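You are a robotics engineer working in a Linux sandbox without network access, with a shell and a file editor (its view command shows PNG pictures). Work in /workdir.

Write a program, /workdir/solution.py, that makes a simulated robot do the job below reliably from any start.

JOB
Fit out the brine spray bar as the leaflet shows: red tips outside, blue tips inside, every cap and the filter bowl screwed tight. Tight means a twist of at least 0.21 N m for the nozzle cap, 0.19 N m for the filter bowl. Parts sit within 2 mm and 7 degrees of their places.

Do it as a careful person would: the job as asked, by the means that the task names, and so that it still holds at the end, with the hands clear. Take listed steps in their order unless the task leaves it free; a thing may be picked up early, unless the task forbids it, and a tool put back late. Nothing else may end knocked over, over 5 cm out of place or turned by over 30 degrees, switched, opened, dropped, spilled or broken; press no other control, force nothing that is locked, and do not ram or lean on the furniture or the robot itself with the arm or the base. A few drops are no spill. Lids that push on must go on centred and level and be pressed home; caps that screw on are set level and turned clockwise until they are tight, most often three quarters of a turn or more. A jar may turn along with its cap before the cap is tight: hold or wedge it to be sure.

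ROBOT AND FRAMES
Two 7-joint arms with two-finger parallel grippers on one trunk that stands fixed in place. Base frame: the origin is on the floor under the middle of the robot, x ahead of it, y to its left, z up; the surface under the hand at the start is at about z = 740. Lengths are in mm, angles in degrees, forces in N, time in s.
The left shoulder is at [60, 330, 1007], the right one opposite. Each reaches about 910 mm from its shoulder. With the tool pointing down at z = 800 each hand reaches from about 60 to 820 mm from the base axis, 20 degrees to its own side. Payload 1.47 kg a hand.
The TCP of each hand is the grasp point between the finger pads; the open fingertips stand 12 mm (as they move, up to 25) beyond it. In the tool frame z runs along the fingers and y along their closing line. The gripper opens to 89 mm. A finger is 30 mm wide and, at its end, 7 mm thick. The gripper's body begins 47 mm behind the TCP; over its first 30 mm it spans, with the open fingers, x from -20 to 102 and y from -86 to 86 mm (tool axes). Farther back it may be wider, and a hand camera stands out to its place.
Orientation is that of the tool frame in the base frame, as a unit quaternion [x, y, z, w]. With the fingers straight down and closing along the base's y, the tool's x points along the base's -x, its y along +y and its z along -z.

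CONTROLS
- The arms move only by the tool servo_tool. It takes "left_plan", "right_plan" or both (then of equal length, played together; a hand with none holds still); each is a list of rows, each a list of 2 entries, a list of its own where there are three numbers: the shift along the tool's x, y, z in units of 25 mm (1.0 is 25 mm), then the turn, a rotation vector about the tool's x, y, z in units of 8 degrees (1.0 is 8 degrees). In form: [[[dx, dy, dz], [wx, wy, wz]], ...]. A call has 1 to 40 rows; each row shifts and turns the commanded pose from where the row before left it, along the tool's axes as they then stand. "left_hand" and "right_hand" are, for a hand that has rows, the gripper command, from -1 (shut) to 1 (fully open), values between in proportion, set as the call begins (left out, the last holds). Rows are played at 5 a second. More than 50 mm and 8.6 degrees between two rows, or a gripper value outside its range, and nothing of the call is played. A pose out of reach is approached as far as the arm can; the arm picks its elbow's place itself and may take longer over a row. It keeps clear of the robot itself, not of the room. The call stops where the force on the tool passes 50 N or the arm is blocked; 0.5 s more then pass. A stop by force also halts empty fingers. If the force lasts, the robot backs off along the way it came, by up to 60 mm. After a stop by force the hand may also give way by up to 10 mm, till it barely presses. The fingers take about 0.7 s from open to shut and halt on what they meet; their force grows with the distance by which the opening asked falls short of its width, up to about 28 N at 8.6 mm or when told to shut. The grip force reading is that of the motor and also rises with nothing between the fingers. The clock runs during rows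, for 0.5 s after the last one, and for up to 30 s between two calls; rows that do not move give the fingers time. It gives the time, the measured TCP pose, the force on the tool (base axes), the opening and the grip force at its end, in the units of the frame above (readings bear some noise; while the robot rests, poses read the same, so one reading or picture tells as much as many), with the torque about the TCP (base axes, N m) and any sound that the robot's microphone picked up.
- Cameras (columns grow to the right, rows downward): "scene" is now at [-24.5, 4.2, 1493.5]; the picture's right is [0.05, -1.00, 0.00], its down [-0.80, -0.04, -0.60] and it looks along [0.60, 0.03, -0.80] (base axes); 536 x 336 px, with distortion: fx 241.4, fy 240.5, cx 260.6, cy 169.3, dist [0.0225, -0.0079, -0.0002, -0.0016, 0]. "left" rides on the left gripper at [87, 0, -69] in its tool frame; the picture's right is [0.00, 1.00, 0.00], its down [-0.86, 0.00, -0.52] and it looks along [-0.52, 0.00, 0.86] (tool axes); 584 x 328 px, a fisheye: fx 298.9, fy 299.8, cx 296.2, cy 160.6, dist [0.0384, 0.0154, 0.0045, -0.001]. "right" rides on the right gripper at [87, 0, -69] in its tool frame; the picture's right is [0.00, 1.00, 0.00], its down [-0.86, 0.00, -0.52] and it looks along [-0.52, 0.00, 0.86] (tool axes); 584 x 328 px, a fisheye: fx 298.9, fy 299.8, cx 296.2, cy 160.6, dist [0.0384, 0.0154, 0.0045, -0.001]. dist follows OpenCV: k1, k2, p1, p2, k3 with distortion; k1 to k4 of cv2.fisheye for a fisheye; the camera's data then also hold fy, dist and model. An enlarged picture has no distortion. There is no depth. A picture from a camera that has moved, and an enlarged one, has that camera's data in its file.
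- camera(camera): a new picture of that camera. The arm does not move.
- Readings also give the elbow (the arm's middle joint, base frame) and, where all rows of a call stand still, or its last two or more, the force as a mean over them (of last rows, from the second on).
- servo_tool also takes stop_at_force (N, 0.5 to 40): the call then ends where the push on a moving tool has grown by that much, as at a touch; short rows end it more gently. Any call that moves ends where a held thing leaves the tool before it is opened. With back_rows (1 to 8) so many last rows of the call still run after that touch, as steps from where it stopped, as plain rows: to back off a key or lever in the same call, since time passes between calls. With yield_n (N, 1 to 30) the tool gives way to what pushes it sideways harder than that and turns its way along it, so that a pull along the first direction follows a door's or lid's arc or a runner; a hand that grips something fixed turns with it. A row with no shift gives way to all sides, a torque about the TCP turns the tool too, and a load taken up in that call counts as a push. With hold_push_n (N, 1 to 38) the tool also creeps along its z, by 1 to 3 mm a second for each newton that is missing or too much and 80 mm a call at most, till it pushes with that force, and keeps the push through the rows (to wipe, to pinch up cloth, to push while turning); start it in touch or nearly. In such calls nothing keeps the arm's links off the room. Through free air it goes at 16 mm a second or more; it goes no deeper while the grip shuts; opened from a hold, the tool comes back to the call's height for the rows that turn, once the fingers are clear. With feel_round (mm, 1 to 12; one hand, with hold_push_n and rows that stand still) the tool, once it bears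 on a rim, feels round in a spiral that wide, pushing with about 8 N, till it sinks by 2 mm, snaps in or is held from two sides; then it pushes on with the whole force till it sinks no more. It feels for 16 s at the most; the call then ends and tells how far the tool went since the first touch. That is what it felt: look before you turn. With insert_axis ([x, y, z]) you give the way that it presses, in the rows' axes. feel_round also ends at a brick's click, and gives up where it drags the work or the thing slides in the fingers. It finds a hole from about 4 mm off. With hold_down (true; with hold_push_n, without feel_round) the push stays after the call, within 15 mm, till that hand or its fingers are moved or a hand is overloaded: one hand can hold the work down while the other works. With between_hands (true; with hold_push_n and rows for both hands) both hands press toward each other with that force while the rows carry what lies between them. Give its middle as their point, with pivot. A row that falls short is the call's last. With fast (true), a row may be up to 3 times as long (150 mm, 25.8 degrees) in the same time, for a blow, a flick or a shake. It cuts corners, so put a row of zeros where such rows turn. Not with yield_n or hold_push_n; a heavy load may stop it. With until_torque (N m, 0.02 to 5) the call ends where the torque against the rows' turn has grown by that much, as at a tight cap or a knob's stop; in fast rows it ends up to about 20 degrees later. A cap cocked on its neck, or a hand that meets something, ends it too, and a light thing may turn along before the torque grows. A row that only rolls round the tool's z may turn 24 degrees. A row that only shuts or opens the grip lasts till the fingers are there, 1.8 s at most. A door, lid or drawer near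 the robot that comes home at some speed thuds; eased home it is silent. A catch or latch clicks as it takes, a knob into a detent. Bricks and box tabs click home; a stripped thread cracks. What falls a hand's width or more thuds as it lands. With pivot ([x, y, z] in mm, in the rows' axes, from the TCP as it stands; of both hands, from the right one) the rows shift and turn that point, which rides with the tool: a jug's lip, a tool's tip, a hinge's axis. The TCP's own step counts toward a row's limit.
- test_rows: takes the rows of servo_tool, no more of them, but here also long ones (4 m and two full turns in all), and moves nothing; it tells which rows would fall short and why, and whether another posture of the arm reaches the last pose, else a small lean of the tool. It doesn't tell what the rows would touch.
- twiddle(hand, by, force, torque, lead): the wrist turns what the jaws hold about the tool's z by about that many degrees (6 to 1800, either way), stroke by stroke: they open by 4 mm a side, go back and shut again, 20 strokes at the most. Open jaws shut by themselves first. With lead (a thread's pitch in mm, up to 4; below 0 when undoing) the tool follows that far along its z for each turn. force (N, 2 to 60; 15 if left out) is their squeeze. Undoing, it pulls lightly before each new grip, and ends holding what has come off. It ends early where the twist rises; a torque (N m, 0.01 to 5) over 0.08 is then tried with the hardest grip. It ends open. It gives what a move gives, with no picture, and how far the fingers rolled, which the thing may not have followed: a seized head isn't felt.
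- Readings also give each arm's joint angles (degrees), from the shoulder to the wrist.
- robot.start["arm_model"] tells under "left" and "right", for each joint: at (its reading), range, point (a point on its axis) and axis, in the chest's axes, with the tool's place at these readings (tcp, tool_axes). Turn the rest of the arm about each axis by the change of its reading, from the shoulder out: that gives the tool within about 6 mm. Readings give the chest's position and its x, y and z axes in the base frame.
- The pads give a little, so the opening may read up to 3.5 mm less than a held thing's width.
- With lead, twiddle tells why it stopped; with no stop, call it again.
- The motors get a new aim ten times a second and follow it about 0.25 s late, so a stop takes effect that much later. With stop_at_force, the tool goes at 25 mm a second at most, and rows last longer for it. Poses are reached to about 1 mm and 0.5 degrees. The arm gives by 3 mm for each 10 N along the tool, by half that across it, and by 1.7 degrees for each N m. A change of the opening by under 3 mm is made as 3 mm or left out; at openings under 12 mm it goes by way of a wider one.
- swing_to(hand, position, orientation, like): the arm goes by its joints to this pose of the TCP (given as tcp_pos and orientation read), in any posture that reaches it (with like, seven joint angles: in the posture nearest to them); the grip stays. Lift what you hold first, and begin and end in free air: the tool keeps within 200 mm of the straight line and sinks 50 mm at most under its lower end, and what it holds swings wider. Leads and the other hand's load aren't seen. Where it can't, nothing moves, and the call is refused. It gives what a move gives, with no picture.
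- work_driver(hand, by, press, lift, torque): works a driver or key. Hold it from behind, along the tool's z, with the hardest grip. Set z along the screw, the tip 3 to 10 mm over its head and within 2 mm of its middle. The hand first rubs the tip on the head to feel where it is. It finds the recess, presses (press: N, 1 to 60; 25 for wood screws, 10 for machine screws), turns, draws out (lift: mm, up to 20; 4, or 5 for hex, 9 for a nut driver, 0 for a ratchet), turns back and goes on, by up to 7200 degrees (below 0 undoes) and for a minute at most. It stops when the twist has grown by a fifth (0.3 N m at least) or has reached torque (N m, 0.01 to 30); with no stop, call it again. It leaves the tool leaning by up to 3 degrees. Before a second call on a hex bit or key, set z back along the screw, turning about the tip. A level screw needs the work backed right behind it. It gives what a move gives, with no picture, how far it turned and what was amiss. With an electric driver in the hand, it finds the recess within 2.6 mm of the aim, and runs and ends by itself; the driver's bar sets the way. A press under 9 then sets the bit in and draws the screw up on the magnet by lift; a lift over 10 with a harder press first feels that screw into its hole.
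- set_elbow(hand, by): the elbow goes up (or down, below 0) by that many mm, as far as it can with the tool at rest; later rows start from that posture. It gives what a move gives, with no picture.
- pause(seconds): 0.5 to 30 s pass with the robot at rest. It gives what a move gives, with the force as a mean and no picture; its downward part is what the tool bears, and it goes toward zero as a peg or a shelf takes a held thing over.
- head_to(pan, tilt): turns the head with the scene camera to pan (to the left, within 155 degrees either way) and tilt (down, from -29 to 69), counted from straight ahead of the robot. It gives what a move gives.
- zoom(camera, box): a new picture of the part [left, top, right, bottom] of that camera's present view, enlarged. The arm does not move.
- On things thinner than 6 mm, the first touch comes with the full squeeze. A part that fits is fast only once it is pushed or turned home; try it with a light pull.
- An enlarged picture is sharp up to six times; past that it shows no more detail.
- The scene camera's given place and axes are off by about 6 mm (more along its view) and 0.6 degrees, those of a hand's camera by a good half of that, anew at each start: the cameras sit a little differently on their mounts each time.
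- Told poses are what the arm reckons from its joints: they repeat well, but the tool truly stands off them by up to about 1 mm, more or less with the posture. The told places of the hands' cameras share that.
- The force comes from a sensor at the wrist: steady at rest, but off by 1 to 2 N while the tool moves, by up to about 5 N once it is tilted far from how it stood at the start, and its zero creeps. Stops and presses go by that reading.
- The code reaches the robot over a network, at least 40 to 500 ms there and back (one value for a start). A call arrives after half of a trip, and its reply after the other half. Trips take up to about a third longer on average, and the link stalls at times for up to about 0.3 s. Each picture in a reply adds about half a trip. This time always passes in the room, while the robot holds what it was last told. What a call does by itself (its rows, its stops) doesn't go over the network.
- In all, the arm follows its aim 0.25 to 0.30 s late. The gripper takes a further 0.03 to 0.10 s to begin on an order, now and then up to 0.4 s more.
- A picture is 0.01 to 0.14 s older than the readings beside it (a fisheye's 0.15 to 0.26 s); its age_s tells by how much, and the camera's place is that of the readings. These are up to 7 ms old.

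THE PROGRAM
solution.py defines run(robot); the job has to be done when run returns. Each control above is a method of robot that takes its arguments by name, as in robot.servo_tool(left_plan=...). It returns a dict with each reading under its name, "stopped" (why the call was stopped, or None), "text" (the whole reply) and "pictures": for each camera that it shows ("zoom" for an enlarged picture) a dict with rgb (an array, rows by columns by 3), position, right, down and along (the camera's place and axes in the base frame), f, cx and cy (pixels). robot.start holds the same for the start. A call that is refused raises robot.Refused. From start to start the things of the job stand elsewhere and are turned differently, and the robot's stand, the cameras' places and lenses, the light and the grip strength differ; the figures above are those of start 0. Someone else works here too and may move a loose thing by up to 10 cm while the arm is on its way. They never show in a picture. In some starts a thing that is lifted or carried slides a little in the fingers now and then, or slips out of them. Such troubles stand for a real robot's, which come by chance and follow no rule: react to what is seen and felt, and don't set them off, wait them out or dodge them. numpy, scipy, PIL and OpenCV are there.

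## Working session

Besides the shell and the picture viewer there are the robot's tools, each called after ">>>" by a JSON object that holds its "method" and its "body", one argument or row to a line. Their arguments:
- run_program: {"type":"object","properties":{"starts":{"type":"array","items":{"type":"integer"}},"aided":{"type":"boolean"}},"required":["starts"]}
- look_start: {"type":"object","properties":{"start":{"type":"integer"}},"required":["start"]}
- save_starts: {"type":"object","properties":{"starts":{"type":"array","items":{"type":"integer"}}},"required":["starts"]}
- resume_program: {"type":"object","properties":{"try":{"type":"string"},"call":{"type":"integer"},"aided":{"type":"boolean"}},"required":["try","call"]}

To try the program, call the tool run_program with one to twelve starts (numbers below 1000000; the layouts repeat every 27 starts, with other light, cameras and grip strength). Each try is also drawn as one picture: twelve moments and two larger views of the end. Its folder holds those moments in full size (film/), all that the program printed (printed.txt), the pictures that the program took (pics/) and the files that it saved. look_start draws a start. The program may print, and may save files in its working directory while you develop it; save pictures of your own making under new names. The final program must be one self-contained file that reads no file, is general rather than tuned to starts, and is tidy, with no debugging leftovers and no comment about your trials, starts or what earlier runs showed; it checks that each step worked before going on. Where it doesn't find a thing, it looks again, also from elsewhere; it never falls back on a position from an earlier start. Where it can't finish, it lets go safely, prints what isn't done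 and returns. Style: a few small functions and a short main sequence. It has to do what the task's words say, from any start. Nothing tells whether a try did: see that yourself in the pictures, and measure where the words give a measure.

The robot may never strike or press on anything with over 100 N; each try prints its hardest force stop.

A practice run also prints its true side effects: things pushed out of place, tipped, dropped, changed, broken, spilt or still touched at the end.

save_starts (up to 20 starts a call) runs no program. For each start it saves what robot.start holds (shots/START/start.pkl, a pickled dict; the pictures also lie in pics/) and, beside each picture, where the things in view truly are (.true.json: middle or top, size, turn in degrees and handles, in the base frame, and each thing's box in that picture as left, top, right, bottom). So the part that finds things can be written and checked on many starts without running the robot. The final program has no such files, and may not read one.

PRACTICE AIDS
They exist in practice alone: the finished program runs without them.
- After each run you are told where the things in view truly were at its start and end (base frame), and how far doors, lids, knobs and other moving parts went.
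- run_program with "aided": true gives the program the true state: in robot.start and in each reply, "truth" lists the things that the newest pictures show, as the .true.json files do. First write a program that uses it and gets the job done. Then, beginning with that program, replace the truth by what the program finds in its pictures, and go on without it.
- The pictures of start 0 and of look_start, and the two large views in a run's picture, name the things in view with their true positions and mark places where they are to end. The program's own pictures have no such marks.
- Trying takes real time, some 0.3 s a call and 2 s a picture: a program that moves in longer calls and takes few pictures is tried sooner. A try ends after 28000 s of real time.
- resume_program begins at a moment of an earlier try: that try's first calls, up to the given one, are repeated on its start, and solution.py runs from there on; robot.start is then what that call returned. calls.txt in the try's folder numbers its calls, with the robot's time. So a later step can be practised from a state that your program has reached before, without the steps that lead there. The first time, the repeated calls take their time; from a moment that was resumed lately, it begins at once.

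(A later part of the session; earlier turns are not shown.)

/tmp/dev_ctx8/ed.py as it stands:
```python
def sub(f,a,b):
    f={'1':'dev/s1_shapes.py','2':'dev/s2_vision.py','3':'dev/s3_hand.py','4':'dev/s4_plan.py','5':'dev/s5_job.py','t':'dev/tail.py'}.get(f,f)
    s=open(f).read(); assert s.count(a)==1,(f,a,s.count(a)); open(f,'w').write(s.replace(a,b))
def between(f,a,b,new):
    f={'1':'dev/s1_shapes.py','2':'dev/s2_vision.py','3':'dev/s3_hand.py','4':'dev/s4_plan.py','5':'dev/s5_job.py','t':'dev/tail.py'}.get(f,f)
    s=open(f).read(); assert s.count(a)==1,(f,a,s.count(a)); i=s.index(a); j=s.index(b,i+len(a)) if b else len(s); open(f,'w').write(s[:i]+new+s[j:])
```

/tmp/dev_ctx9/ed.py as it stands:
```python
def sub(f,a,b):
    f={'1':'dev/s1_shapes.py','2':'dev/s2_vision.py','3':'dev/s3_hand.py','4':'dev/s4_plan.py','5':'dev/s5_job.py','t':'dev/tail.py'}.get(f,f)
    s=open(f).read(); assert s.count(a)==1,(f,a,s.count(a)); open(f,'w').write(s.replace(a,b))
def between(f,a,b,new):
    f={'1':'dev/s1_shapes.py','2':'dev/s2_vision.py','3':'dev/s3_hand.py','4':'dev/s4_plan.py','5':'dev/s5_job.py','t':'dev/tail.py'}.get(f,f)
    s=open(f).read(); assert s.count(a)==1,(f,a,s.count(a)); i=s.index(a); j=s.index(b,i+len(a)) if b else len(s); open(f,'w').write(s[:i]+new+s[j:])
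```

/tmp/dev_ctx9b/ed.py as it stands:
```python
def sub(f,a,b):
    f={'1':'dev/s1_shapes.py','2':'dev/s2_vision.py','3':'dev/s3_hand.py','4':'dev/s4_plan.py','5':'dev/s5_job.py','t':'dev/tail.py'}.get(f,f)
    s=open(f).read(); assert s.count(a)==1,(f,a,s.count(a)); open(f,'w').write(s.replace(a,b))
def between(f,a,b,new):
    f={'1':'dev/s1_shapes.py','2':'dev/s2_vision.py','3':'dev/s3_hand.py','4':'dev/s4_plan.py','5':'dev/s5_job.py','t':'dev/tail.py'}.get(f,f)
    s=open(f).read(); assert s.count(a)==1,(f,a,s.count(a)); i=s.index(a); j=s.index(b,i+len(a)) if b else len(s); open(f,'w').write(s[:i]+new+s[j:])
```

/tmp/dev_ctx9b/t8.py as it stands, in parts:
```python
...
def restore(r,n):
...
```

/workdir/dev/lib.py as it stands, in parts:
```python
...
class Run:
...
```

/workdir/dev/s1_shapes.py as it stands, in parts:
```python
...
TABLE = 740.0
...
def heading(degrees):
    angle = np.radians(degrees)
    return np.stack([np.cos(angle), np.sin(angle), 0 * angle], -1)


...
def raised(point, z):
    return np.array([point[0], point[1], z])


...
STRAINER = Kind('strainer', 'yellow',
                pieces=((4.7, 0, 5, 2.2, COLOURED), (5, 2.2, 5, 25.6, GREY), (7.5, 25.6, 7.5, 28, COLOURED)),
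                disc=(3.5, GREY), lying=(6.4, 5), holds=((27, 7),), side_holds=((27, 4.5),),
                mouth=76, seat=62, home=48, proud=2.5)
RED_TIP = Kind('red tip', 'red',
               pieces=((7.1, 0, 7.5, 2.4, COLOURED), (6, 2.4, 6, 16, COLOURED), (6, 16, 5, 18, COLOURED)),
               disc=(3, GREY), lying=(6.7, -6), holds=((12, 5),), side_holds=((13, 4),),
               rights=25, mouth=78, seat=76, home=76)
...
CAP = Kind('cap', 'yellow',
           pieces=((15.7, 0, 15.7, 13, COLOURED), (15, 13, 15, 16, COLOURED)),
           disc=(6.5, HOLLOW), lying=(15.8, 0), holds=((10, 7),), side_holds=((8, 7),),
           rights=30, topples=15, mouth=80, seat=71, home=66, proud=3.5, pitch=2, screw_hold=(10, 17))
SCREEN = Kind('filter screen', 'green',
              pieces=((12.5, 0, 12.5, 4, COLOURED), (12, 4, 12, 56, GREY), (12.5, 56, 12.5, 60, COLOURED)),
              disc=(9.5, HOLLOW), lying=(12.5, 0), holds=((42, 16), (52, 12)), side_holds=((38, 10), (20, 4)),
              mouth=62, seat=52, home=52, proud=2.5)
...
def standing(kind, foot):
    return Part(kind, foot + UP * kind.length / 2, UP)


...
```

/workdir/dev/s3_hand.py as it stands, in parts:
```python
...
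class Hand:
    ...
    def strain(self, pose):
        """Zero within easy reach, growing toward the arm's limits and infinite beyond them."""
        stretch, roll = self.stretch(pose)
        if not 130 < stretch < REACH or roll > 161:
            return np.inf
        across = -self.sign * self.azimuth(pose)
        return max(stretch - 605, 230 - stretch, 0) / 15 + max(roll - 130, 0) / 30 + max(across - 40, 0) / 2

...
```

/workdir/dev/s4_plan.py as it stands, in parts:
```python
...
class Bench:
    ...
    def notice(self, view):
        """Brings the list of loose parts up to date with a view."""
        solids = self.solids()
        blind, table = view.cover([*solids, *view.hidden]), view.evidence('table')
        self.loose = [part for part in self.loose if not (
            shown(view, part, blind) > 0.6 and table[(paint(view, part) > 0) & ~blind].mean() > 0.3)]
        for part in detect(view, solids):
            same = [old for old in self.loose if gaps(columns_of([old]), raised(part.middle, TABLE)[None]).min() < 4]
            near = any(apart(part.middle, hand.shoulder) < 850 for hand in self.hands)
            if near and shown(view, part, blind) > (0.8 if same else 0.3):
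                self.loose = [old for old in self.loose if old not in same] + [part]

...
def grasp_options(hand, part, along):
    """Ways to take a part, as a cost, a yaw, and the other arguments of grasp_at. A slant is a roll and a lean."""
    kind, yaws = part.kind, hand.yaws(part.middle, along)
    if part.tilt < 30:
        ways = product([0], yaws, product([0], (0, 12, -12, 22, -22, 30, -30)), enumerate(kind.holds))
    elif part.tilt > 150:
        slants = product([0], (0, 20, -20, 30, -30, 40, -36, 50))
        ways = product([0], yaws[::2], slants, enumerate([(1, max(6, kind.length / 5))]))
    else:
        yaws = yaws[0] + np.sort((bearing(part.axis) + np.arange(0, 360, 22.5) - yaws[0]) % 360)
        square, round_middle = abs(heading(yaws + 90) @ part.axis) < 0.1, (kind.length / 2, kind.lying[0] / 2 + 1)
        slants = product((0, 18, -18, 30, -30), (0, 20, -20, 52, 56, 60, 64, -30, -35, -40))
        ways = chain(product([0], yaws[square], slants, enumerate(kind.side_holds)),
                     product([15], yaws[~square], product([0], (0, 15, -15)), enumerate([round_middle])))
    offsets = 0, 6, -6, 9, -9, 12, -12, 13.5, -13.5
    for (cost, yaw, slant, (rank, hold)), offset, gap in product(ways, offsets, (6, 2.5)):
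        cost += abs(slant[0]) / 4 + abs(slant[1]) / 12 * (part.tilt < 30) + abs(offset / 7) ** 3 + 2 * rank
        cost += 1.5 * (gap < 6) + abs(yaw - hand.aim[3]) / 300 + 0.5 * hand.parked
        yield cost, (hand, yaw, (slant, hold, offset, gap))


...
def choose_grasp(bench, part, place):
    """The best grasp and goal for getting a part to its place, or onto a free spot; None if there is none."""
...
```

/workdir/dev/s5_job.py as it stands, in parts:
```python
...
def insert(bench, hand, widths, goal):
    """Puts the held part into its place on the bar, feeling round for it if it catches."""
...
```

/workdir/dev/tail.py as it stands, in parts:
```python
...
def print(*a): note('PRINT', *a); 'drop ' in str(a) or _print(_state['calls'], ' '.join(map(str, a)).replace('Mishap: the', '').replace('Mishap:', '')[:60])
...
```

>>> {"method": "run_program", "body": {
  "starts": [70,68,69,71,72,73,81,82,83,84]
}}

```text
start 70: the program ran to its end; ended at 2285 s after 999 calls; force stops 0; side effects: none; picture: runs/041_start70/film.png
truly, at the start (base frame, mm): tip strainer middle [690.0, 461.0, 754.0], turned -15.0 degrees; red spray tip middle [743.0, 262.0, 749.0], turned -177.0 degrees; tip strainer middle [749.0, 107.0, 754.0], turned 7.0 degrees; blue spray tip middle [628.0, -92.0, 749.0], turned -39.0 degrees; tip strainer middle [475.0, 55.0, 754.0], turned 60.0 degrees; blue spray tip middle [625.0, -298.0, 749.0], turned -49.0 degrees; tip strainer middle [763.0, 322.0, 754.0], turned 153.0 degrees; red spray tip middle [533.0, -153.0, 749.0], turned 98.0 degrees; filter screen middle [655.0, 53.0, 770.0], turned -29.0 degrees; nozzle cap middle [629.0, 527.0, 748.0], turned 17.0 degrees; nozzle cap middle [763.0, 386.0, 748.0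], turned 54.0 degrees; nozzle cap middle [840.0, -147.0, 748.0], turned -178.0 degrees; nozzle cap middle [596.0, -201.0, 748.0], turned 93.0 degrees; filter bowl middle [671.0, 290.0, 765.0], turned 70.0 degrees; strainer block middle [590.0, 220.0, 749.0], turned -90.0 degrees
truly, at the end (base frame, mm): tip strainer middle [700.0, 125.0, 802.0], turned -16.0 degrees; red spray tip middle [700.0, 125.0, 825.0], turned 179.0 degrees; tip strainer middle [699.0, -35.0, 802.0], turned -16.0 degrees; blue spray tip middle [700.0, 44.0, 825.0], turned -44.0 degrees; tip strainer middle [700.0, -115.0, 802.0], turned 65.0 degrees; blue spray tip middle [700.0, -35.0, 825.0], turned -24.0 degrees; tip strainer middle [700.0, 45.0, 802.0], turned 120.0 degrees; red spray tip middle [700.0, -116.0, 825.0], turned 108.0 degrees; filter screen middle [655.0, 53.0, 770.0], turned -29.0 degrees; nozzle cap middle [700.0, 125.0, 814.0], turned 126.0 degrees; nozzle cap middle [700.0, 45.0, 814.0], turned -104.0 degrees; nozzle cap middle [892.0, -216.0, 748.0], turned 179.0 degrees; nozzle cap middle [700.0, -35.0, 814.0], turned -38.0 degrees; filter bowl middle [671.0, 290.0, 765.0], turned 70.0 degrees
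494  cap is not between the fingers.
591  no way was found to take the cap.
616  no way was found to take the cap.
641  no way was found to take the cap.
666  no way was found to take the cap.
691  no way was found to take the cap.
717  no way was found to take the cap.
743  no way was found to take the cap.
768  no way was found to take the cap.
794  no way was found to take the cap.
819  no way was found to take the cap.
846  no way was found to take the cap.
871  no way was found to take the cap.
896  no way was found to take the cap.
922  no way was found to take the cap.
947  no way was found to take the cap.
972  no way was found to take the cap.
999 Not done: fit cap, tighten cap, stand up filter bowl, fit fi

start 68: the program ran to its end; ended at 1591 s after 756 calls; force stops 0; side effects: none; picture: runs/041_start68/film.png
truly, at the start (base frame, mm): tip strainer middle [635.0, 241.0, 754.0], turned -133.0 degrees; red spray tip middle [683.0, -368.0, 749.0], turned -97.0 degrees; tip strainer middle [723.0, -14.0, 754.0], turned -176.0 degrees; blue spray tip middle [452.0, -79.0, 749.0], turned 142.0 degrees; tip strainer middle [514.0, 194.0, 754.0], turned 155.0 degrees; blue spray tip middle [612.0, -49.0, 749.0], turned -119.0 degrees; tip strainer middle [445.0, -212.0, 754.0], turned -115.0 degrees; red spray tip middle [593.0, -85.0, 749.0], turned -16.0 degrees; filter screen middle [578.0, 255.0, 770.0], turned -3.0 degrees; nozzle cap middle [509.0, 292.0, 748.0], turned 135.0 degrees; nozzle cap middle [688.0, 194.0, 748.0], turned 173.0 degrees; nozzle cap middle [568.0, -254.0, 748.0], turned -66.0 degrees; nozzle cap middle [765.0, -429.0, 748.0], turned 35.0 degrees; filter bowl middle [513.0, -157.0, 765.0], turned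 165.0 degrees; strainer block middle [540.0, 70.0, 749.0], turned -90.0 degrees
truly, at the end (base frame, mm): tip strainer middle [650.0, -25.0, 802.0], turned 6.0 degrees; tip strainer middle [650.0, -265.0, 802.0], turned -128.0 degrees; blue spray tip middle [650.0, -185.0, 825.0], turned 128.0 degrees; tip strainer middle [650.0, -105.0, 802.0], turned -160.0 degrees; blue spray tip middle [650.0, -105.0, 825.0], turned -163.0 degrees; tip strainer middle [650.0, -186.0, 802.0], turned -124.0 degrees; red spray tip middle [651.0, -25.0, 825.0], turned -25.0 degrees; filter screen middle [650.0, 70.0, 822.0], turned -2.0 degrees; nozzle cap middle [650.0, -25.0, 814.0], turned -46.0 degrees; nozzle cap middle [650.0, -105.0, 814.0], turned 5.0 degrees; nozzle cap middle [650.0, -185.0, 814.0], turned 146.0 degrees; nozzle cap middle [650.0, -265.0, 814.0], turned -148.0 degrees; filter bowl middle [650.0, 70.0, 826.0], turned -136.0 degrees

start 69: the program ran to its end; ended at 1764 s after 796 calls; force stops 0; side effects: none; picture: runs/041_start69/film.png
truly, at the start (base frame, mm): tip strainer middle [573.0, 309.0, 754.0], turned 135.0 degrees; red spray tip middle [545.0, -2.0, 749.0], turned -113.0 degrees; tip strainer middle [510.0, -126.0, 754.0], turned 51.0 degrees; blue spray tip middle [422.0, 108.0, 749.0], turned -82.0 degrees; tip strainer middle [645.0, -53.0, 754.0], turned -139.0 degrees; blue spray tip middle [676.0, -102.0, 749.0], turned -86.0 degrees; tip strainer middle [365.0, 148.0, 754.0], turned 178.0 degrees; red spray tip middle [491.0, -70.0, 749.0], turned -85.0 degrees; filter screen middle [377.0, 307.0, 770.0], turned -45.0 degrees; nozzle cap middle [567.0, 202.0, 748.0], turned 17.0 degrees;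 nozzle cap middle [672.0, -5.0, 748.0], turned -164.0 degrees; nozzle cap middle [376.0, -256.0, 748.0], turned 98.0 degrees; nozzle cap middle [380.0, -79.0, 748.0], turned -2.0 degrees; filter bowl middle [674.0, 159.0, 765.0], turned -17.0 degrees; strainer block middle [490.0, 120.0, 749.0], turned -90.0 degrees
truly, at the end (base frame, mm): tip strainer middle [600.0, 25.0, 802.0], turned 121.0 degrees; red spray tip middle [600.0, -215.0, 824.0], turned -125.0 degrees; tip strainer middle [601.0, -215.0, 802.0], turned 67.0 degrees; blue spray tip middle [600.0, -56.0, 825.0], turned -90.0 degrees; tip strainer middle [600.0, -135.0, 802.0], turned -148.0 degrees; blue spray tip middle [600.0, -136.0, 825.0], turned -105.0 degrees; tip strainer middle [600.0, -55.0, 802.0], turned 155.0 degrees; red spray tip middle [600.0, 25.0, 825.0], turned -92.0 degrees; filter screen middle [600.0, 120.0, 822.0], turned -44.0 degrees; nozzle cap middle [600.0, 25.0, 814.0], turned -175.0 degrees; nozzle cap middle [600.0, -55.0, 814.0], turned 53.0 degrees; nozzle cap middle [600.0, -215.0, 814.0], turned -33.0 degrees; nozzle cap middle [600.0, -135.0, 814.0], turned -176.0 degrees; filter bowl middle [600.0, 120.0, 826.0], turned -84.0 degrees

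start 71: the program ran to its end; ended at 1858 s after 924 calls; force stops 0; side effects: none; picture: runs/041_start71/film.png
truly, at the start (base frame, mm): tip strainer middle [438.0, -27.0, 754.0], turned 107.0 degrees; red spray tip middle [516.0, -349.0, 749.0], turned -118.0 degrees; tip strainer middle [385.0, -91.0, 754.0], turned -56.0 degrees; blue spray tip middle [646.0, -179.0, 749.0], turned 146.0 degrees; tip strainer middle [350.0, 85.0, 754.0], turned 43.0 degrees; blue spray tip middle [443.0, -92.0, 749.0], turned 19.0 degrees; tip strainer middle [504.0, 114.0, 754.0], turned 109.0 degrees; red spray tip middle [422.0, -348.0, 749.0], turned -86.0 degrees; filter screen middle [428.0, -141.0, 770.0], turned -13.0 degrees; nozzle cap middle [367.0, 153.0, 748.0], turned -165.0 degrees; nozzle cap middle [358.0, 288.0, 748.0], turned 179.0 degrees; nozzle cap middle [324.0, -157.0, 748.0], turned -124.0 degrees; nozzle cap middle [520.0, -62.0, 748.0], turned -69.0 degrees; filter bowl middle [312.0, -32.0, 765.0], turned -22.0 degrees; strainer block middle [440.0, 70.0, 749.0], turned -90.0 degrees; leaflet middle [786.0, -198.0, 873.0], turned -94.0 degrees
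truly, at the end (base frame, mm): tip strainer middle [551.0, -105.0, 802.0], turned 87.0 degrees; red spray tip middle [550.0, -265.0, 825.0], turned -121.0 degrees; tip strainer middle [550.0, -185.0, 802.0], turned -67.0 degrees; blue spray tip middle [550.0, -105.0, 825.0], turned 144.0 degrees; tip strainer middle [550.0, -265.0, 802.0], turned -102.0 degrees; blue spray tip middle [550.0, -185.0, 825.0], turned 4.0 degrees; tip strainer middle [550.0, -26.0, 802.0], turned 108.0 degrees; red spray tip middle [550.0, -25.0, 825.0], turned -88.0 degrees; filter screen middle [551.0, 70.0, 822.0], turned -14.0 degrees; nozzle cap middle [550.0, -105.0, 814.0], turned 36.0 degrees; nozzle cap middle [550.0, -25.0, 814.0], turned -78.0 degrees; nozzle cap middle [550.0, -265.0, 814.0], turned 48.0 degrees; nozzle cap middle [550.0, -185.0, 814.0], turned 74.0 degrees; filter bowl middle [550.0, 70.0, 826.0], turned 104.0 degrees
260  strainer is not between the fingers.
312  strainer slipped out of the fingers.

start 72: the program ran to its end; ended at 1481 s after 765 calls; force stops 0; side effects: none; picture: runs/041_start72/film.png
truly, at the start (base frame, mm): tip strainer middle [478.0, 207.0, 754.0], turned 179.0 degrees; red spray tip middle [485.0, -308.0, 749.0], turned -83.0 degrees; tip strainer middle [560.0, 117.0, 754.0], turned 70.0 degrees; blue spray tip middle [457.0, -157.0, 749.0], turned 94.0 degrees; tip strainer middle [598.0, 217.0, 754.0], turned -133.0 degrees; blue spray tip middle [531.0, -89.0, 749.0], turned 50.0 degrees; tip strainer middle [491.0, -58.0, 754.0], turned 108.0 degrees; red spray tip middle [404.0, -215.0, 749.0], turned 7.0 degrees; filter screen middle [569.0, -180.0, 770.0], turned 126.0 degrees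; nozzle cap middle [675.0, 270.0, 748.0], turned -59.0 degrees; nozzle cap middle [664.0, 79.0, 748.0], turned -21.0 degrees; nozzle cap middle [477.0, -107.0, 748.0], turned 50.0 degrees; nozzle cap middle [526.0, -369.0, 748.0], turned 64.0 degrees; filter bowl middle [375.0, 5.0, 765.0], turned 82.0 degrees; strainer block middle [490.0, 70.0, 749.0], turned -90.0 degrees
truly, at the end (base frame, mm): tip strainer middle [600.0, -105.0, 802.0], turned 166.0 degrees; red spray tip middle [600.0, -265.0, 825.0], turned -94.0 degrees; tip strainer middle [600.0, -185.0, 802.0], turned 71.0 degrees; blue spray tip middle [600.0, -185.0, 825.0], turned 93.0 degrees; tip strainer middle [600.0, -25.0, 802.0], turned -125.0 degrees; blue spray tip middle [600.0, -105.0, 825.0], turned 33.0 degrees; tip strainer middle [600.0, -265.0, 802.0], turned 99.0 degrees; red spray tip middle [600.0, -26.0, 825.0], turned 0.0 degrees; filter screen middle [600.0, 70.0, 822.0], turned 129.0 degrees; nozzle cap middle [600.0, -25.0, 814.0], turned 122.0 degrees; nozzle cap middle [600.0, -105.0, 814.0], turned 111.0 degrees; nozzle cap middle [600.0, -185.0, 814.0], turned -117.0 degrees; nozzle cap middle [600.0, -265.0, 814.0], turned -122.0 degrees; filter bowl middle [600.0, 70.0, 826.0], turned -96.0 degrees

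start 73: the program ran to its end; ended at 1595 s after 775 calls; force stops 0; side effects: none; picture: runs/041_start73/film.png
truly, at the start (base frame, mm): tip strainer middle [459.0, 66.0, 754.0], turned 56.0 degrees; red spray tip middle [579.0, -38.0, 749.0], turned -168.0 degrees; tip strainer middle [380.0, 35.0, 754.0], turned -12.0 degrees; blue spray tip middle [578.0, -83.0, 749.0], turned -124.0 degrees; tip strainer middle [503.0, 247.0, 754.0], turned -79.0 degrees; blue spray tip middle [538.0, 64.0, 749.0], turned 38.0 degrees; tip strainer middle [432.0, -49.0, 754.0], turned 91.0 degrees; red spray tip middle [350.0, -179.0, 749.0], turned -58.0 degrees; filter screen middle [282.0, 221.0, 770.0], turned 48.0 degrees; nozzle cap middle [454.0, 240.0, 748.0], turned -59.0 degrees; nozzle cap middle [284.0, 322.0, 748.0], turned 152.0 degrees; nozzle cap middle [455.0, -121.0, 748.0], turned 157.0 degrees; nozzle cap middle [395.0, -282.0, 748.0], turned 66.0 degrees; filter bowl middle [294.0, -13.0, 765.0], turned -59.0 degrees; strainer block middle [390.0, 170.0, 749.0], turned -90.0 degrees; leaflet middle [712.0, 116.0, 873.0], turned -88.0 degrees
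truly, at the end (base frame, mm): tip strainer middle [500.0, -5.0, 802.0], turned 61.0 degrees; red spray tip middle [500.0, 75.0, 825.0], turned -163.0 degrees; tip strainer middle [500.0, -85.0, 802.0], turned -12.0 degrees; blue spray tip middle [500.0, -85.0, 825.0], turned -122.0 degrees; tip strainer middle [500.0, 75.0, 802.0], turned -72.0 degrees; blue spray tip middle [500.0, -5.0, 824.0], turned 27.0 degrees; tip strainer middle [500.0, -165.0, 802.0], turned 83.0 degrees; red spray tip middle [500.0, -165.0, 825.0], turned -65.0 degrees; filter screen middle [500.0, 170.0, 822.0], turned 58.0 degrees; nozzle cap middle [500.0, -5.0, 814.0], turned 64.0 degrees; nozzle cap middle [500.0, 75.0, 814.0], turned -39.0 degrees; nozzle cap middle [500.0, -85.0, 814.0], turned -56.0 degrees; nozzle cap middle [500.0, -165.0, 814.0], turned -126.0 degrees; filter bowl middle [500.0, 170.0, 826.0], turned -97.0 degrees

start 81: the program ran to its end; ended at 1481 s after 768 calls; force stops 0; side effects: none; picture: runs/041_start81/film.png
truly, at the start (base frame, mm): tip strainer middle [635.0, 181.0, 754.0], turned 34.0 degrees; red spray tip middle [379.0, 20.0, 749.0], turned 159.0 degrees; tip strainer middle [662.0, 4.0, 754.0], turned -173.0 degrees; blue spray tip middle [468.0, -294.0, 749.0], turned -24.0 degrees; tip strainer middle [580.0, -23.0, 754.0], turned -102.0 degrees; blue spray tip middle [420.0, 6.0, 749.0], turned -18.0 degrees; tip strainer middle [515.0, -2.0, 754.0], turned -176.0 degrees; red spray tip middle [373.0, -152.0, 749.0], turned 180.0 degrees; filter screen middle [680.0, -55.0, 770.0], turned 82.0 degrees; nozzle cap middle [412.0, 195.0, 748.0], turned -174.0 degrees; nozzle cap middle [582.0, 281.0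, 748.0], turned -59.0 degrees; nozzle cap middle [646.0, -205.0, 748.0], turned 155.0 degrees; nozzle cap middle [396.0, -202.0, 748.0], turned 135.0 degrees; filter bowl middle [486.0, 343.0, 765.0], turned -37.0 degrees; strainer block middle [490.0, 120.0, 749.0], turned -90.0 degrees
truly, at the end (base frame, mm): tip strainer middle [600.0, 25.0, 802.0], turned 11.0 degrees; red spray tip middle [600.0, 25.0, 825.0], turned 162.0 degrees; tip strainer middle [600.0, -55.0, 802.0], turned -168.0 degrees; blue spray tip middle [600.0, -135.0, 825.0], turned -24.0 degrees; tip strainer middle [600.0, -215.0, 802.0], turned -153.0 degrees; blue spray tip middle [600.0, -55.0, 825.0], turned -23.0 degrees; tip strainer middle [600.0, -135.0, 802.0], turned -157.0 degrees; red spray tip middle [600.0, -215.0, 825.0], turned 168.0 degrees; filter screen middle [601.0, 120.0, 822.0], turned 122.0 degrees; nozzle cap middle [600.0, -55.0, 814.0], turned 96.0 degrees; nozzle cap middle [600.0, 25.0, 814.0], turned 110.0 degrees; nozzle cap middle [600.0, -135.0, 814.0], turned -67.0 degrees; nozzle cap middle [600.0, -215.0, 814.0], turned 1.0 degrees; filter bowl middle [600.0, 120.0, 826.0], turned 123.0 degrees

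start 82: the program ran to its end; ended at 1943 s after 933 calls; force stops 0; side effects: none; picture: runs/041_start82/film.png
truly, at the start (base frame, mm): tip strainer middle [540.0, 299.0, 754.0], turned 165.0 degrees; red spray tip middle [569.0, -284.0, 749.0], turned 118.0 degrees; tip strainer middle [421.0, 57.0, 754.0], turned 48.0 degrees; blue spray tip middle [646.0, -429.0, 749.0], turned 135.0 degrees; tip strainer middle [642.0, -107.0, 754.0], turned -122.0 degrees; blue spray tip middle [538.0, -17.0, 749.0], turned 111.0 degrees; tip strainer middle [747.0, 346.0, 754.0], turned -146.0 degrees; red spray tip middle [539.0, 58.0, 749.0], turned 109.0 degrees; filter screen middle [634.0, 15.0, 770.0], turned 131.0 degrees; nozzle cap middle [567.0, 212.0, 748.0], turned 7.0 degrees; nozzle cap middle [426.0, 221.0, 748.0], turned 66.0 degrees; nozzle cap middle [399.0, -59.0, 748.0], turned 27.0 degrees; nozzle cap middle [499.0, -97.0, 748.0], turned -101.0 degrees; filter bowl middle [623.0, 307.0, 765.0], turned -47.0 degrees; strainer block middle [490.0, 170.0, 749.0], turned -90.0 degrees
truly, at the end (base frame, mm): tip strainer middle [600.0, 75.0, 802.0], turned 173.0 degrees; red spray tip middle [600.0, -165.0, 825.0], turned 97.0 degrees; tip strainer middle [600.0, -85.0, 802.0], turned -122.0 degrees; blue spray tip middle [600.0, -85.0, 825.0], turned 128.0 degrees; tip strainer middle [600.0, -165.0, 802.0], turned -128.0 degrees; blue spray tip middle [600.0, -5.0, 825.0], turned 108.0 degrees; tip strainer middle [600.0, -5.0, 802.0], turned 35.0 degrees; red spray tip middle [600.0, 75.0, 825.0], turned 103.0 degrees; filter screen middle [600.0, 170.0, 822.0], turned 131.0 degrees; nozzle cap middle [600.0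, -5.0, 814.0], turned -160.0 degrees; nozzle cap middle [600.0, 75.0, 814.0], turned -110.0 degrees; nozzle cap middle [600.0, -85.0, 814.0], turned -154.0 degrees; nozzle cap middle [600.0, -165.0, 814.0], turned 75.0 degrees; filter bowl middle [600.0, 170.0, 826.0], turned 82.0 degrees
140  strainer is not between the fingers.
264  strainer is no longer where it was.
811  filter screen is no longer where it was.

start 83: the program ran to its end; ended at 1968 s after 898 calls; force stops 0; side effects: none; picture: runs/041_start83/film.png
truly, at the start (base frame, mm): tip strainer middle [460.0, 189.0, 754.0], turned -37.0 degrees; red spray tip middle [598.0, -393.0, 749.0], turned 166.0 degrees; tip strainer middle [542.0, -122.0, 754.0], turned -123.0 degrees; blue spray tip middle [614.0, 161.0, 749.0], turned -151.0 degrees; tip strainer middle [440.0, -142.0, 754.0], turned -127.0 degrees; blue spray tip middle [638.0, -315.0, 749.0], turned 115.0 degrees; tip strainer middle [700.0, -151.0, 754.0], turned 112.0 degrees; red spray tip middle [485.0, -257.0, 749.0], turned -125.0 degrees; filter screen middle [606.0, -44.0, 770.0], turned 101.0 degrees; nozzle cap middle [761.0, 232.0, 748.0], turned -7.0 degrees; nozzle cap middle [505.0, 292.0, 748.0], turned 131.0 degrees; nozzle cap middle [650.0, -378.0, 748.0], turned -74.0 degrees; nozzle cap middle [594.0, -156.0, 748.0], turned 111.0 degrees; filter bowl middle [596.0, 354.0, 765.0], turned 49.0 degrees; strainer block middle [540.0, 120.0, 749.0], turned -90.0 degrees
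truly, at the end (base frame, mm): tip strainer middle [650.0, 24.0, 802.0], turned -36.0 degrees; red spray tip middle [650.0, -215.0, 825.0], turned 156.0 degrees; tip strainer middle [650.0, -56.0, 802.0], turned -125.0 degrees; blue spray tip middle [650.0, -135.0, 825.0], turned -169.0 degrees; tip strainer middle [650.0, -136.0, 802.0], turned -124.0 degrees; blue spray tip middle [650.0, -55.0, 825.0], turned 84.0 degrees; tip strainer middle [650.0, -215.0, 802.0], turned 84.0 degrees; red spray tip middle [651.0, 25.0, 825.0], turned -133.0 degrees; filter screen middle [651.0, 120.0, 822.0], turned 111.0 degrees; nozzle cap middle [650.0, -55.0, 814.0], turned 111.0 degrees; nozzle cap middle [650.0, 25.0, 814.0], turned -42.0 degrees; nozzle cap middle [650.0, -215.0, 814.0], turned 131.0 degrees; nozzle cap middle [650.0, -135.0, 814.0], turned -141.0 degrees; filter bowl middle [650.0, 120.0, 826.0], turned -136.0 degrees
152  strainer is not between the fingers.
261  strainer is no longer where it was.

start 84: the program ran to its end; ended at 2236 s after 1039 calls; force stops 0; side effects: none; picture: runs/041_start84/film.png
truly, at the start (base frame, mm): tip strainer middle [585.0, 266.0, 754.0], turned 27.0 degrees; red spray tip middle [681.0, -266.0, 749.0], turned 89.0 degrees; tip strainer middle [673.0, 88.0, 754.0], turned -43.0 degrees; blue spray tip middle [683.0, -363.0, 749.0], turned -176.0 degrees; tip strainer middle [366.0, 73.0, 754.0], turned -142.0 degrees; blue spray tip middle [662.0, 49.0, 749.0], turned 174.0 degrees; tip strainer middle [531.0, -112.0, 754.0], turned -100.0 degrees; red spray tip middle [490.0, -392.0, 749.0], turned -159.0 degrees; filter screen middle [562.0, 92.0, 770.0], turned 93.0 degrees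; nozzle cap middle [553.0, 145.0, 748.0], turned -69.0 degrees; nozzle cap middle [599.0, 220.0, 748.0], turned 11.0 degrees; nozzle cap middle [424.0, -269.0, 748.0], turned 77.0 degrees; nozzle cap middle [515.0, -277.0, 748.0], turned 13.0 degrees; filter bowl middle [464.0, -171.0, 765.0], turned 102.0 degrees; strainer block middle [490.0, 70.0, 749.0], turned -90.0 degrees
truly, at the end (base frame, mm): tip strainer middle [601.0, -25.0, 802.0], turned 32.0 degrees; red spray tip middle [600.0, -25.0, 825.0], turned 83.0 degrees; tip strainer middle [600.0, -105.0, 802.0], turned -42.0 degrees; blue spray tip middle [600.0, -185.0, 825.0], turned -127.0 degrees; tip strainer middle [600.0, -185.0, 802.0], turned -133.0 degrees; blue spray tip middle [600.0, -105.0, 825.0], turned 162.0 degrees; tip strainer middle [600.0, -265.0, 802.0], turned -103.0 degrees; red spray tip middle [600.0, -265.0, 825.0], turned -144.0 degrees; filter screen middle [600.0, 70.0, 822.0], turned 104.0 degrees; nozzle cap middle [600.0, -105.0, 814.0], turned -126.0 degrees; nozzle cap middle [600.0, -25.0, 814.0], turned -161.0 degrees; nozzle cap middle [600.0, -185.0, 814.0], turned -79.0 degrees; nozzle cap middle [600.0, -265.0, 814.0], turned -162.0 degrees; filter bowl middle [600.0, 70.0, 826.0], turned -59.0 degrees
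286  red tip slipped out of the fingers.
408  blue tip slipped out of the fingers.
464  blue tip slipped out of the fingers.
838  filter bowl slipped out of the fingers.
```

```bash
cd /workdir && python3 - <<'EOF'
import sys; sys.path.insert(0,'dev')
from ed import *
sub('4','product([0], (0, 12, -12, 22, -22, 30, -30))','product([0], (0, 12, -12, 22, -22, 30, -30, 45, 60))')
sub('4','hand.shoulder) < 850 for','hand.shoulder) < 900 for')
EOF
cat > /tmp/f1.py <<'EOF'
import sys; sys.path.insert(0,'dev')
from t8 import *
r=Run('041_start70'); b=restore(r,592); print(b.leaflet.origin,b.leaflet.yaw,b.loose)
h=b.hands[1]
for lean in (0,30,45,60,64):
    print(lean,[max(d for d in range(600,1000) if h.strain(np.array([*(h.shoulder+d*heading(8))[:2],z,188,0,lean]))<np.inf) for z in (765,875)])
b.loose=[p for p in b.loose if p.kind is not CAP]; rest=list(b.loose)
for kind in (CAP,RED_TIP,STRAINER,SCREEN):
  for d in (780,810,840,870,890):
    p=standing(kind,raised(h.shoulder+d*heading(3),TABLE)); b.loose=rest+[p]; t=time.time(); m=choose_grasp(b,p,335)
    print(kind.name,d,m and (m[0].pose,m[0].held.middle,m[0].total,m[1].spot,m[1].place),f'{time.time()-t:.1f}')
p=standing(CAP,np.array([892,-216,TABLE])); b.loose=rest+[p]; m=choose_grasp(b,p,335); print(m)
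EOF
python3 /tmp/f1.py 2>&1 | cut -c1-330
```

```text
[861.35 160.19 740.  ] -100.85419918272959 [Part(kind=Kind(name='filter screen', colour='green', pieces=((12.5, 0, 12.5, 4, 1), (12, 4, 12, 56, 2), (12.5, 56, 12.5, 60, 1)), disc=(9.5, 3), lying=(12.5, 0), holds=((42, 16), (52, 12)), side_holds=((38, 10), (20, 4)), rights=0, topples=30, mouth=62, seat=52, home=52, proud=2.5, pit
0 [721, 711]
30 [831, 833]
45 [862, 874]
60 [871, 893]
64 [868, 894]
cap 780 (array([ 837.88, -289.63,  769.84,  209.81,    0.  ,   30.  ]), array([-10.  ,   0.  ,  19.45]), np.float64(8.80349584149288), array([ 699.41, -114.96,  740.  ]), 335) 0.7
cap 810 (array([ 867.69, -287.53,  769.84,  179.81,    0.  ,   30.  ]), array([-10.  ,   0.  ,  19.45]), np.float64(10.017810988480104), array([ 699.41, -114.96,  740.  ]), 335) 0.7
cap 840 (array([ 889.31, -291.35,  766.65,  209.81,    0.  ,   60.  ]), array([-10.73,   0.  ,  18.71]), np.float64(15.32598279164473), array([459.37, -80.04, 740.  ]), None) 1.1
cap 870 (array([ 917.99, -286.24,  766.65,  189.81,    0.  ,   60.  ]), array([-10.73,   0.  ,  18.71]), np.float64(15.871144786814446), array([459.37, -80.04, 740.  ]), None) 1.1
cap 890 (array([ 937.97, -285.19,  766.65,  189.81,    0.  ,   60.  ]), array([-10.73,  -0.  ,  18.71]), np.float64(17.196035735619766), array([459.37, -80.04, 740.  ]), None) 1.1
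red tip 780 (array([ 831.3 , -289.08,  770.56,  179.81,    0.  ,   22.  ]), array([-1.12,  0.  , 22.8 ]), np.float64(10.74356991127927), array([459.37, -80.04, 740.  ]), None) 0.9
red tip 810 (array([ 863.95, -287.52,  772.34,  179.81,    0.  ,   30.  ]), array([-7.5 ,  0.  , 22.62]), np.float64(12.309421156397747), array([459.37, -80.04, 740.  ]), None) 0.9
red tip 840 (array([ 888.95, -287.65,  770.4 ,  189.81,    0.  ,   45.  ]), array([-8.12,  0.  , 22.14]), np.float64(12.647022636153961), array([459.37, -80.04, 740.  ]), None) 1.0
red tip 870 (array([ 914.55, -286.84,  767.21,  189.81,    0.  ,   60.  ]), array([-8.6 ,  0.  , 21.52]), np.float64(14.141832827944171), array([459.37, -80.04, 740.  ]), None) 1.1
red tip 890 (array([ 934.52, -285.79,  767.21,  189.81,    0.  ,   60.  ]), array([-8.6 ,  0.  , 21.52]), np.float64(15.466759041664547), array([459.37, -80.04, 740.  ]), None) 1.1
strainer 780 (array([ 830.96, -293.6 ,  782.66,  209.81,    0.  ,   30.  ]), array([-6.5 ,  0.  , 29.34]), np.float64(10.700618360157849), array([459.37, -80.04, 740.  ]), None) 0.9
strainer 810 (array([ 859.72, -287.5 ,  782.66,  179.81,    0.  ,   30.  ]), array([-6.5 ,  0.  , 29.34]), np.float64(11.462612515050115), array([459.37, -80.04, 740.  ]), None) 0.9
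strainer 840 (array([ 886.12, -288.14,  779.78,  189.81,    0.  ,   45.  ]), array([-9.19,  0.  , 27.27]), np.float64(12.017285026824515), array([459.37, -80.04, 740.  ]), None) 1.0
strainer 870 (array([ 913.02, -284.34,  776.04,  179.81,    0.  ,   60.  ]), array([-11.26,   0.  ,  24.58]), np.float64(13.360584451182293), array([459.37, -80.04, 740.  ]), None) 0.9
strainer 890 (array([ 932.99, -283.29,  776.04,  179.81,    0.  ,   60.  ]), array([-11.26,   0.  ,  24.58]), np.float64(14.686975088262011), array([459.37, -80.04, 740.  ]), None) 1.1
filter screen 780 (array([ 833.15, -292.34,  803.27,  209.81,    0.  ,   30.  ]), array([-11.  ,   0.  ,  32.07]), np.float64(8.638789943215675), array([ 699.41, -114.96,  740.  ]), 335) 1.4
filter screen 810 (array([ 862.25, -287.51,  803.27,  179.81,    0.  ,   30.  ]), array([-11.  ,   0.  ,  32.07]), np.float64(9.72797058490497), array([ 699.41, -114.96,  740.  ]), 335) 1.3
filter screen 840 (array([ 887.01, -285.92,  800.27,  179.81,    0.  ,   30.  ]), array([-5.  ,  0.  , 32.07]), np.float64(12.019820131067004), array([ 699.41, -114.96,  740.  ]), 335) 1.2
filter screen 870 (array([ 920.87, -284.37,  786.51,  179.81,    0.  ,   60.  ]), array([-10.39,   0.  ,  15.02]), np.float64(13.81461271213797), array([459.37, -80.04, 740.  ]), None) 1.6
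filter screen 890 (array([ 940.84, -283.32,  786.51,  179.81,    0.  ,   60.  ]), array([-10.39,   0.  ,  15.02]), np.float64(15.143222378526366), array([459.37, -80.04, 740.  ]), None) 1.7
(Grasp(hand=<lib.Hand object at 0x7fb65afd4910>, part=Part(kind=Kind(name='cap', colour='yellow', pieces=((15.7, 0, 15.7, 13, 1), (15, 13, 15, 16, 1)), disc=(6.5, 3), lying=(15.8, 0), holds=((10, 7),), side_holds=((8, 7),), rights=30, topples=15, mouth=80, seat=71, home=66, proud=3.5, pitch=2, screw_hold=(10, 17)), middle=array(
```

```bash
cd /workdir && ls && ls dev && cat dev/build.sh && wc -l dev/s*.py solution.py
```

```text
__pycache__
dev
montage.py
pics
runs
shots
solution.py
start0
v
base.py
build.sh
c1.py
cam.py
e1.py
e10.py
e11.py
e2.py
e3.py
e4.py
e5.py
e6.py
e7.py
e8.py
e9.py
ed.py
exp.py
lg
lib.py
m1.py
m2.py
m3.py
m3b.py
m4.py
m5.py
m6.py
m7.py
m8.py
metro.py
mot.py
resume.py
s1_shapes.py
s2_vision.py
s3_hand.py
s4_plan.py
s5_job.py
show.py
t1.py
t10.py
t11.py
t12.py
t13.py
t14.py
t15.py
t16.py
t17.py
t18.py
t2.py
t3.py
t4.py
t5.py
t6.py
t7.py
t8.py
t9.py
tail.py
truths.py
x0.npy
x1.py
x2.py
x3.npy
x3b.npy
x4.py
x5.py
x6.py
x7.py
x8.py
xr.py
xs.py
#!/bin/bash
# build.sh [final | experiment.py]
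cd /workdir
if [ "$1" = final ]; then cat dev/s[0-9]_*.py > solution.py; else cat dev/s[0-9]_*.py dev/tail.py $1 > solution.py; fi
python3 -m py_compile solution.py && wc -l solution.py
   201 dev/s1_shapes.py
   394 dev/s2_vision.py
   197 dev/s3_hand.py
   345 dev/s4_plan.py
   411 dev/s5_job.py
    10 dev/show.py
  1648 solution.py
  3206 total
```

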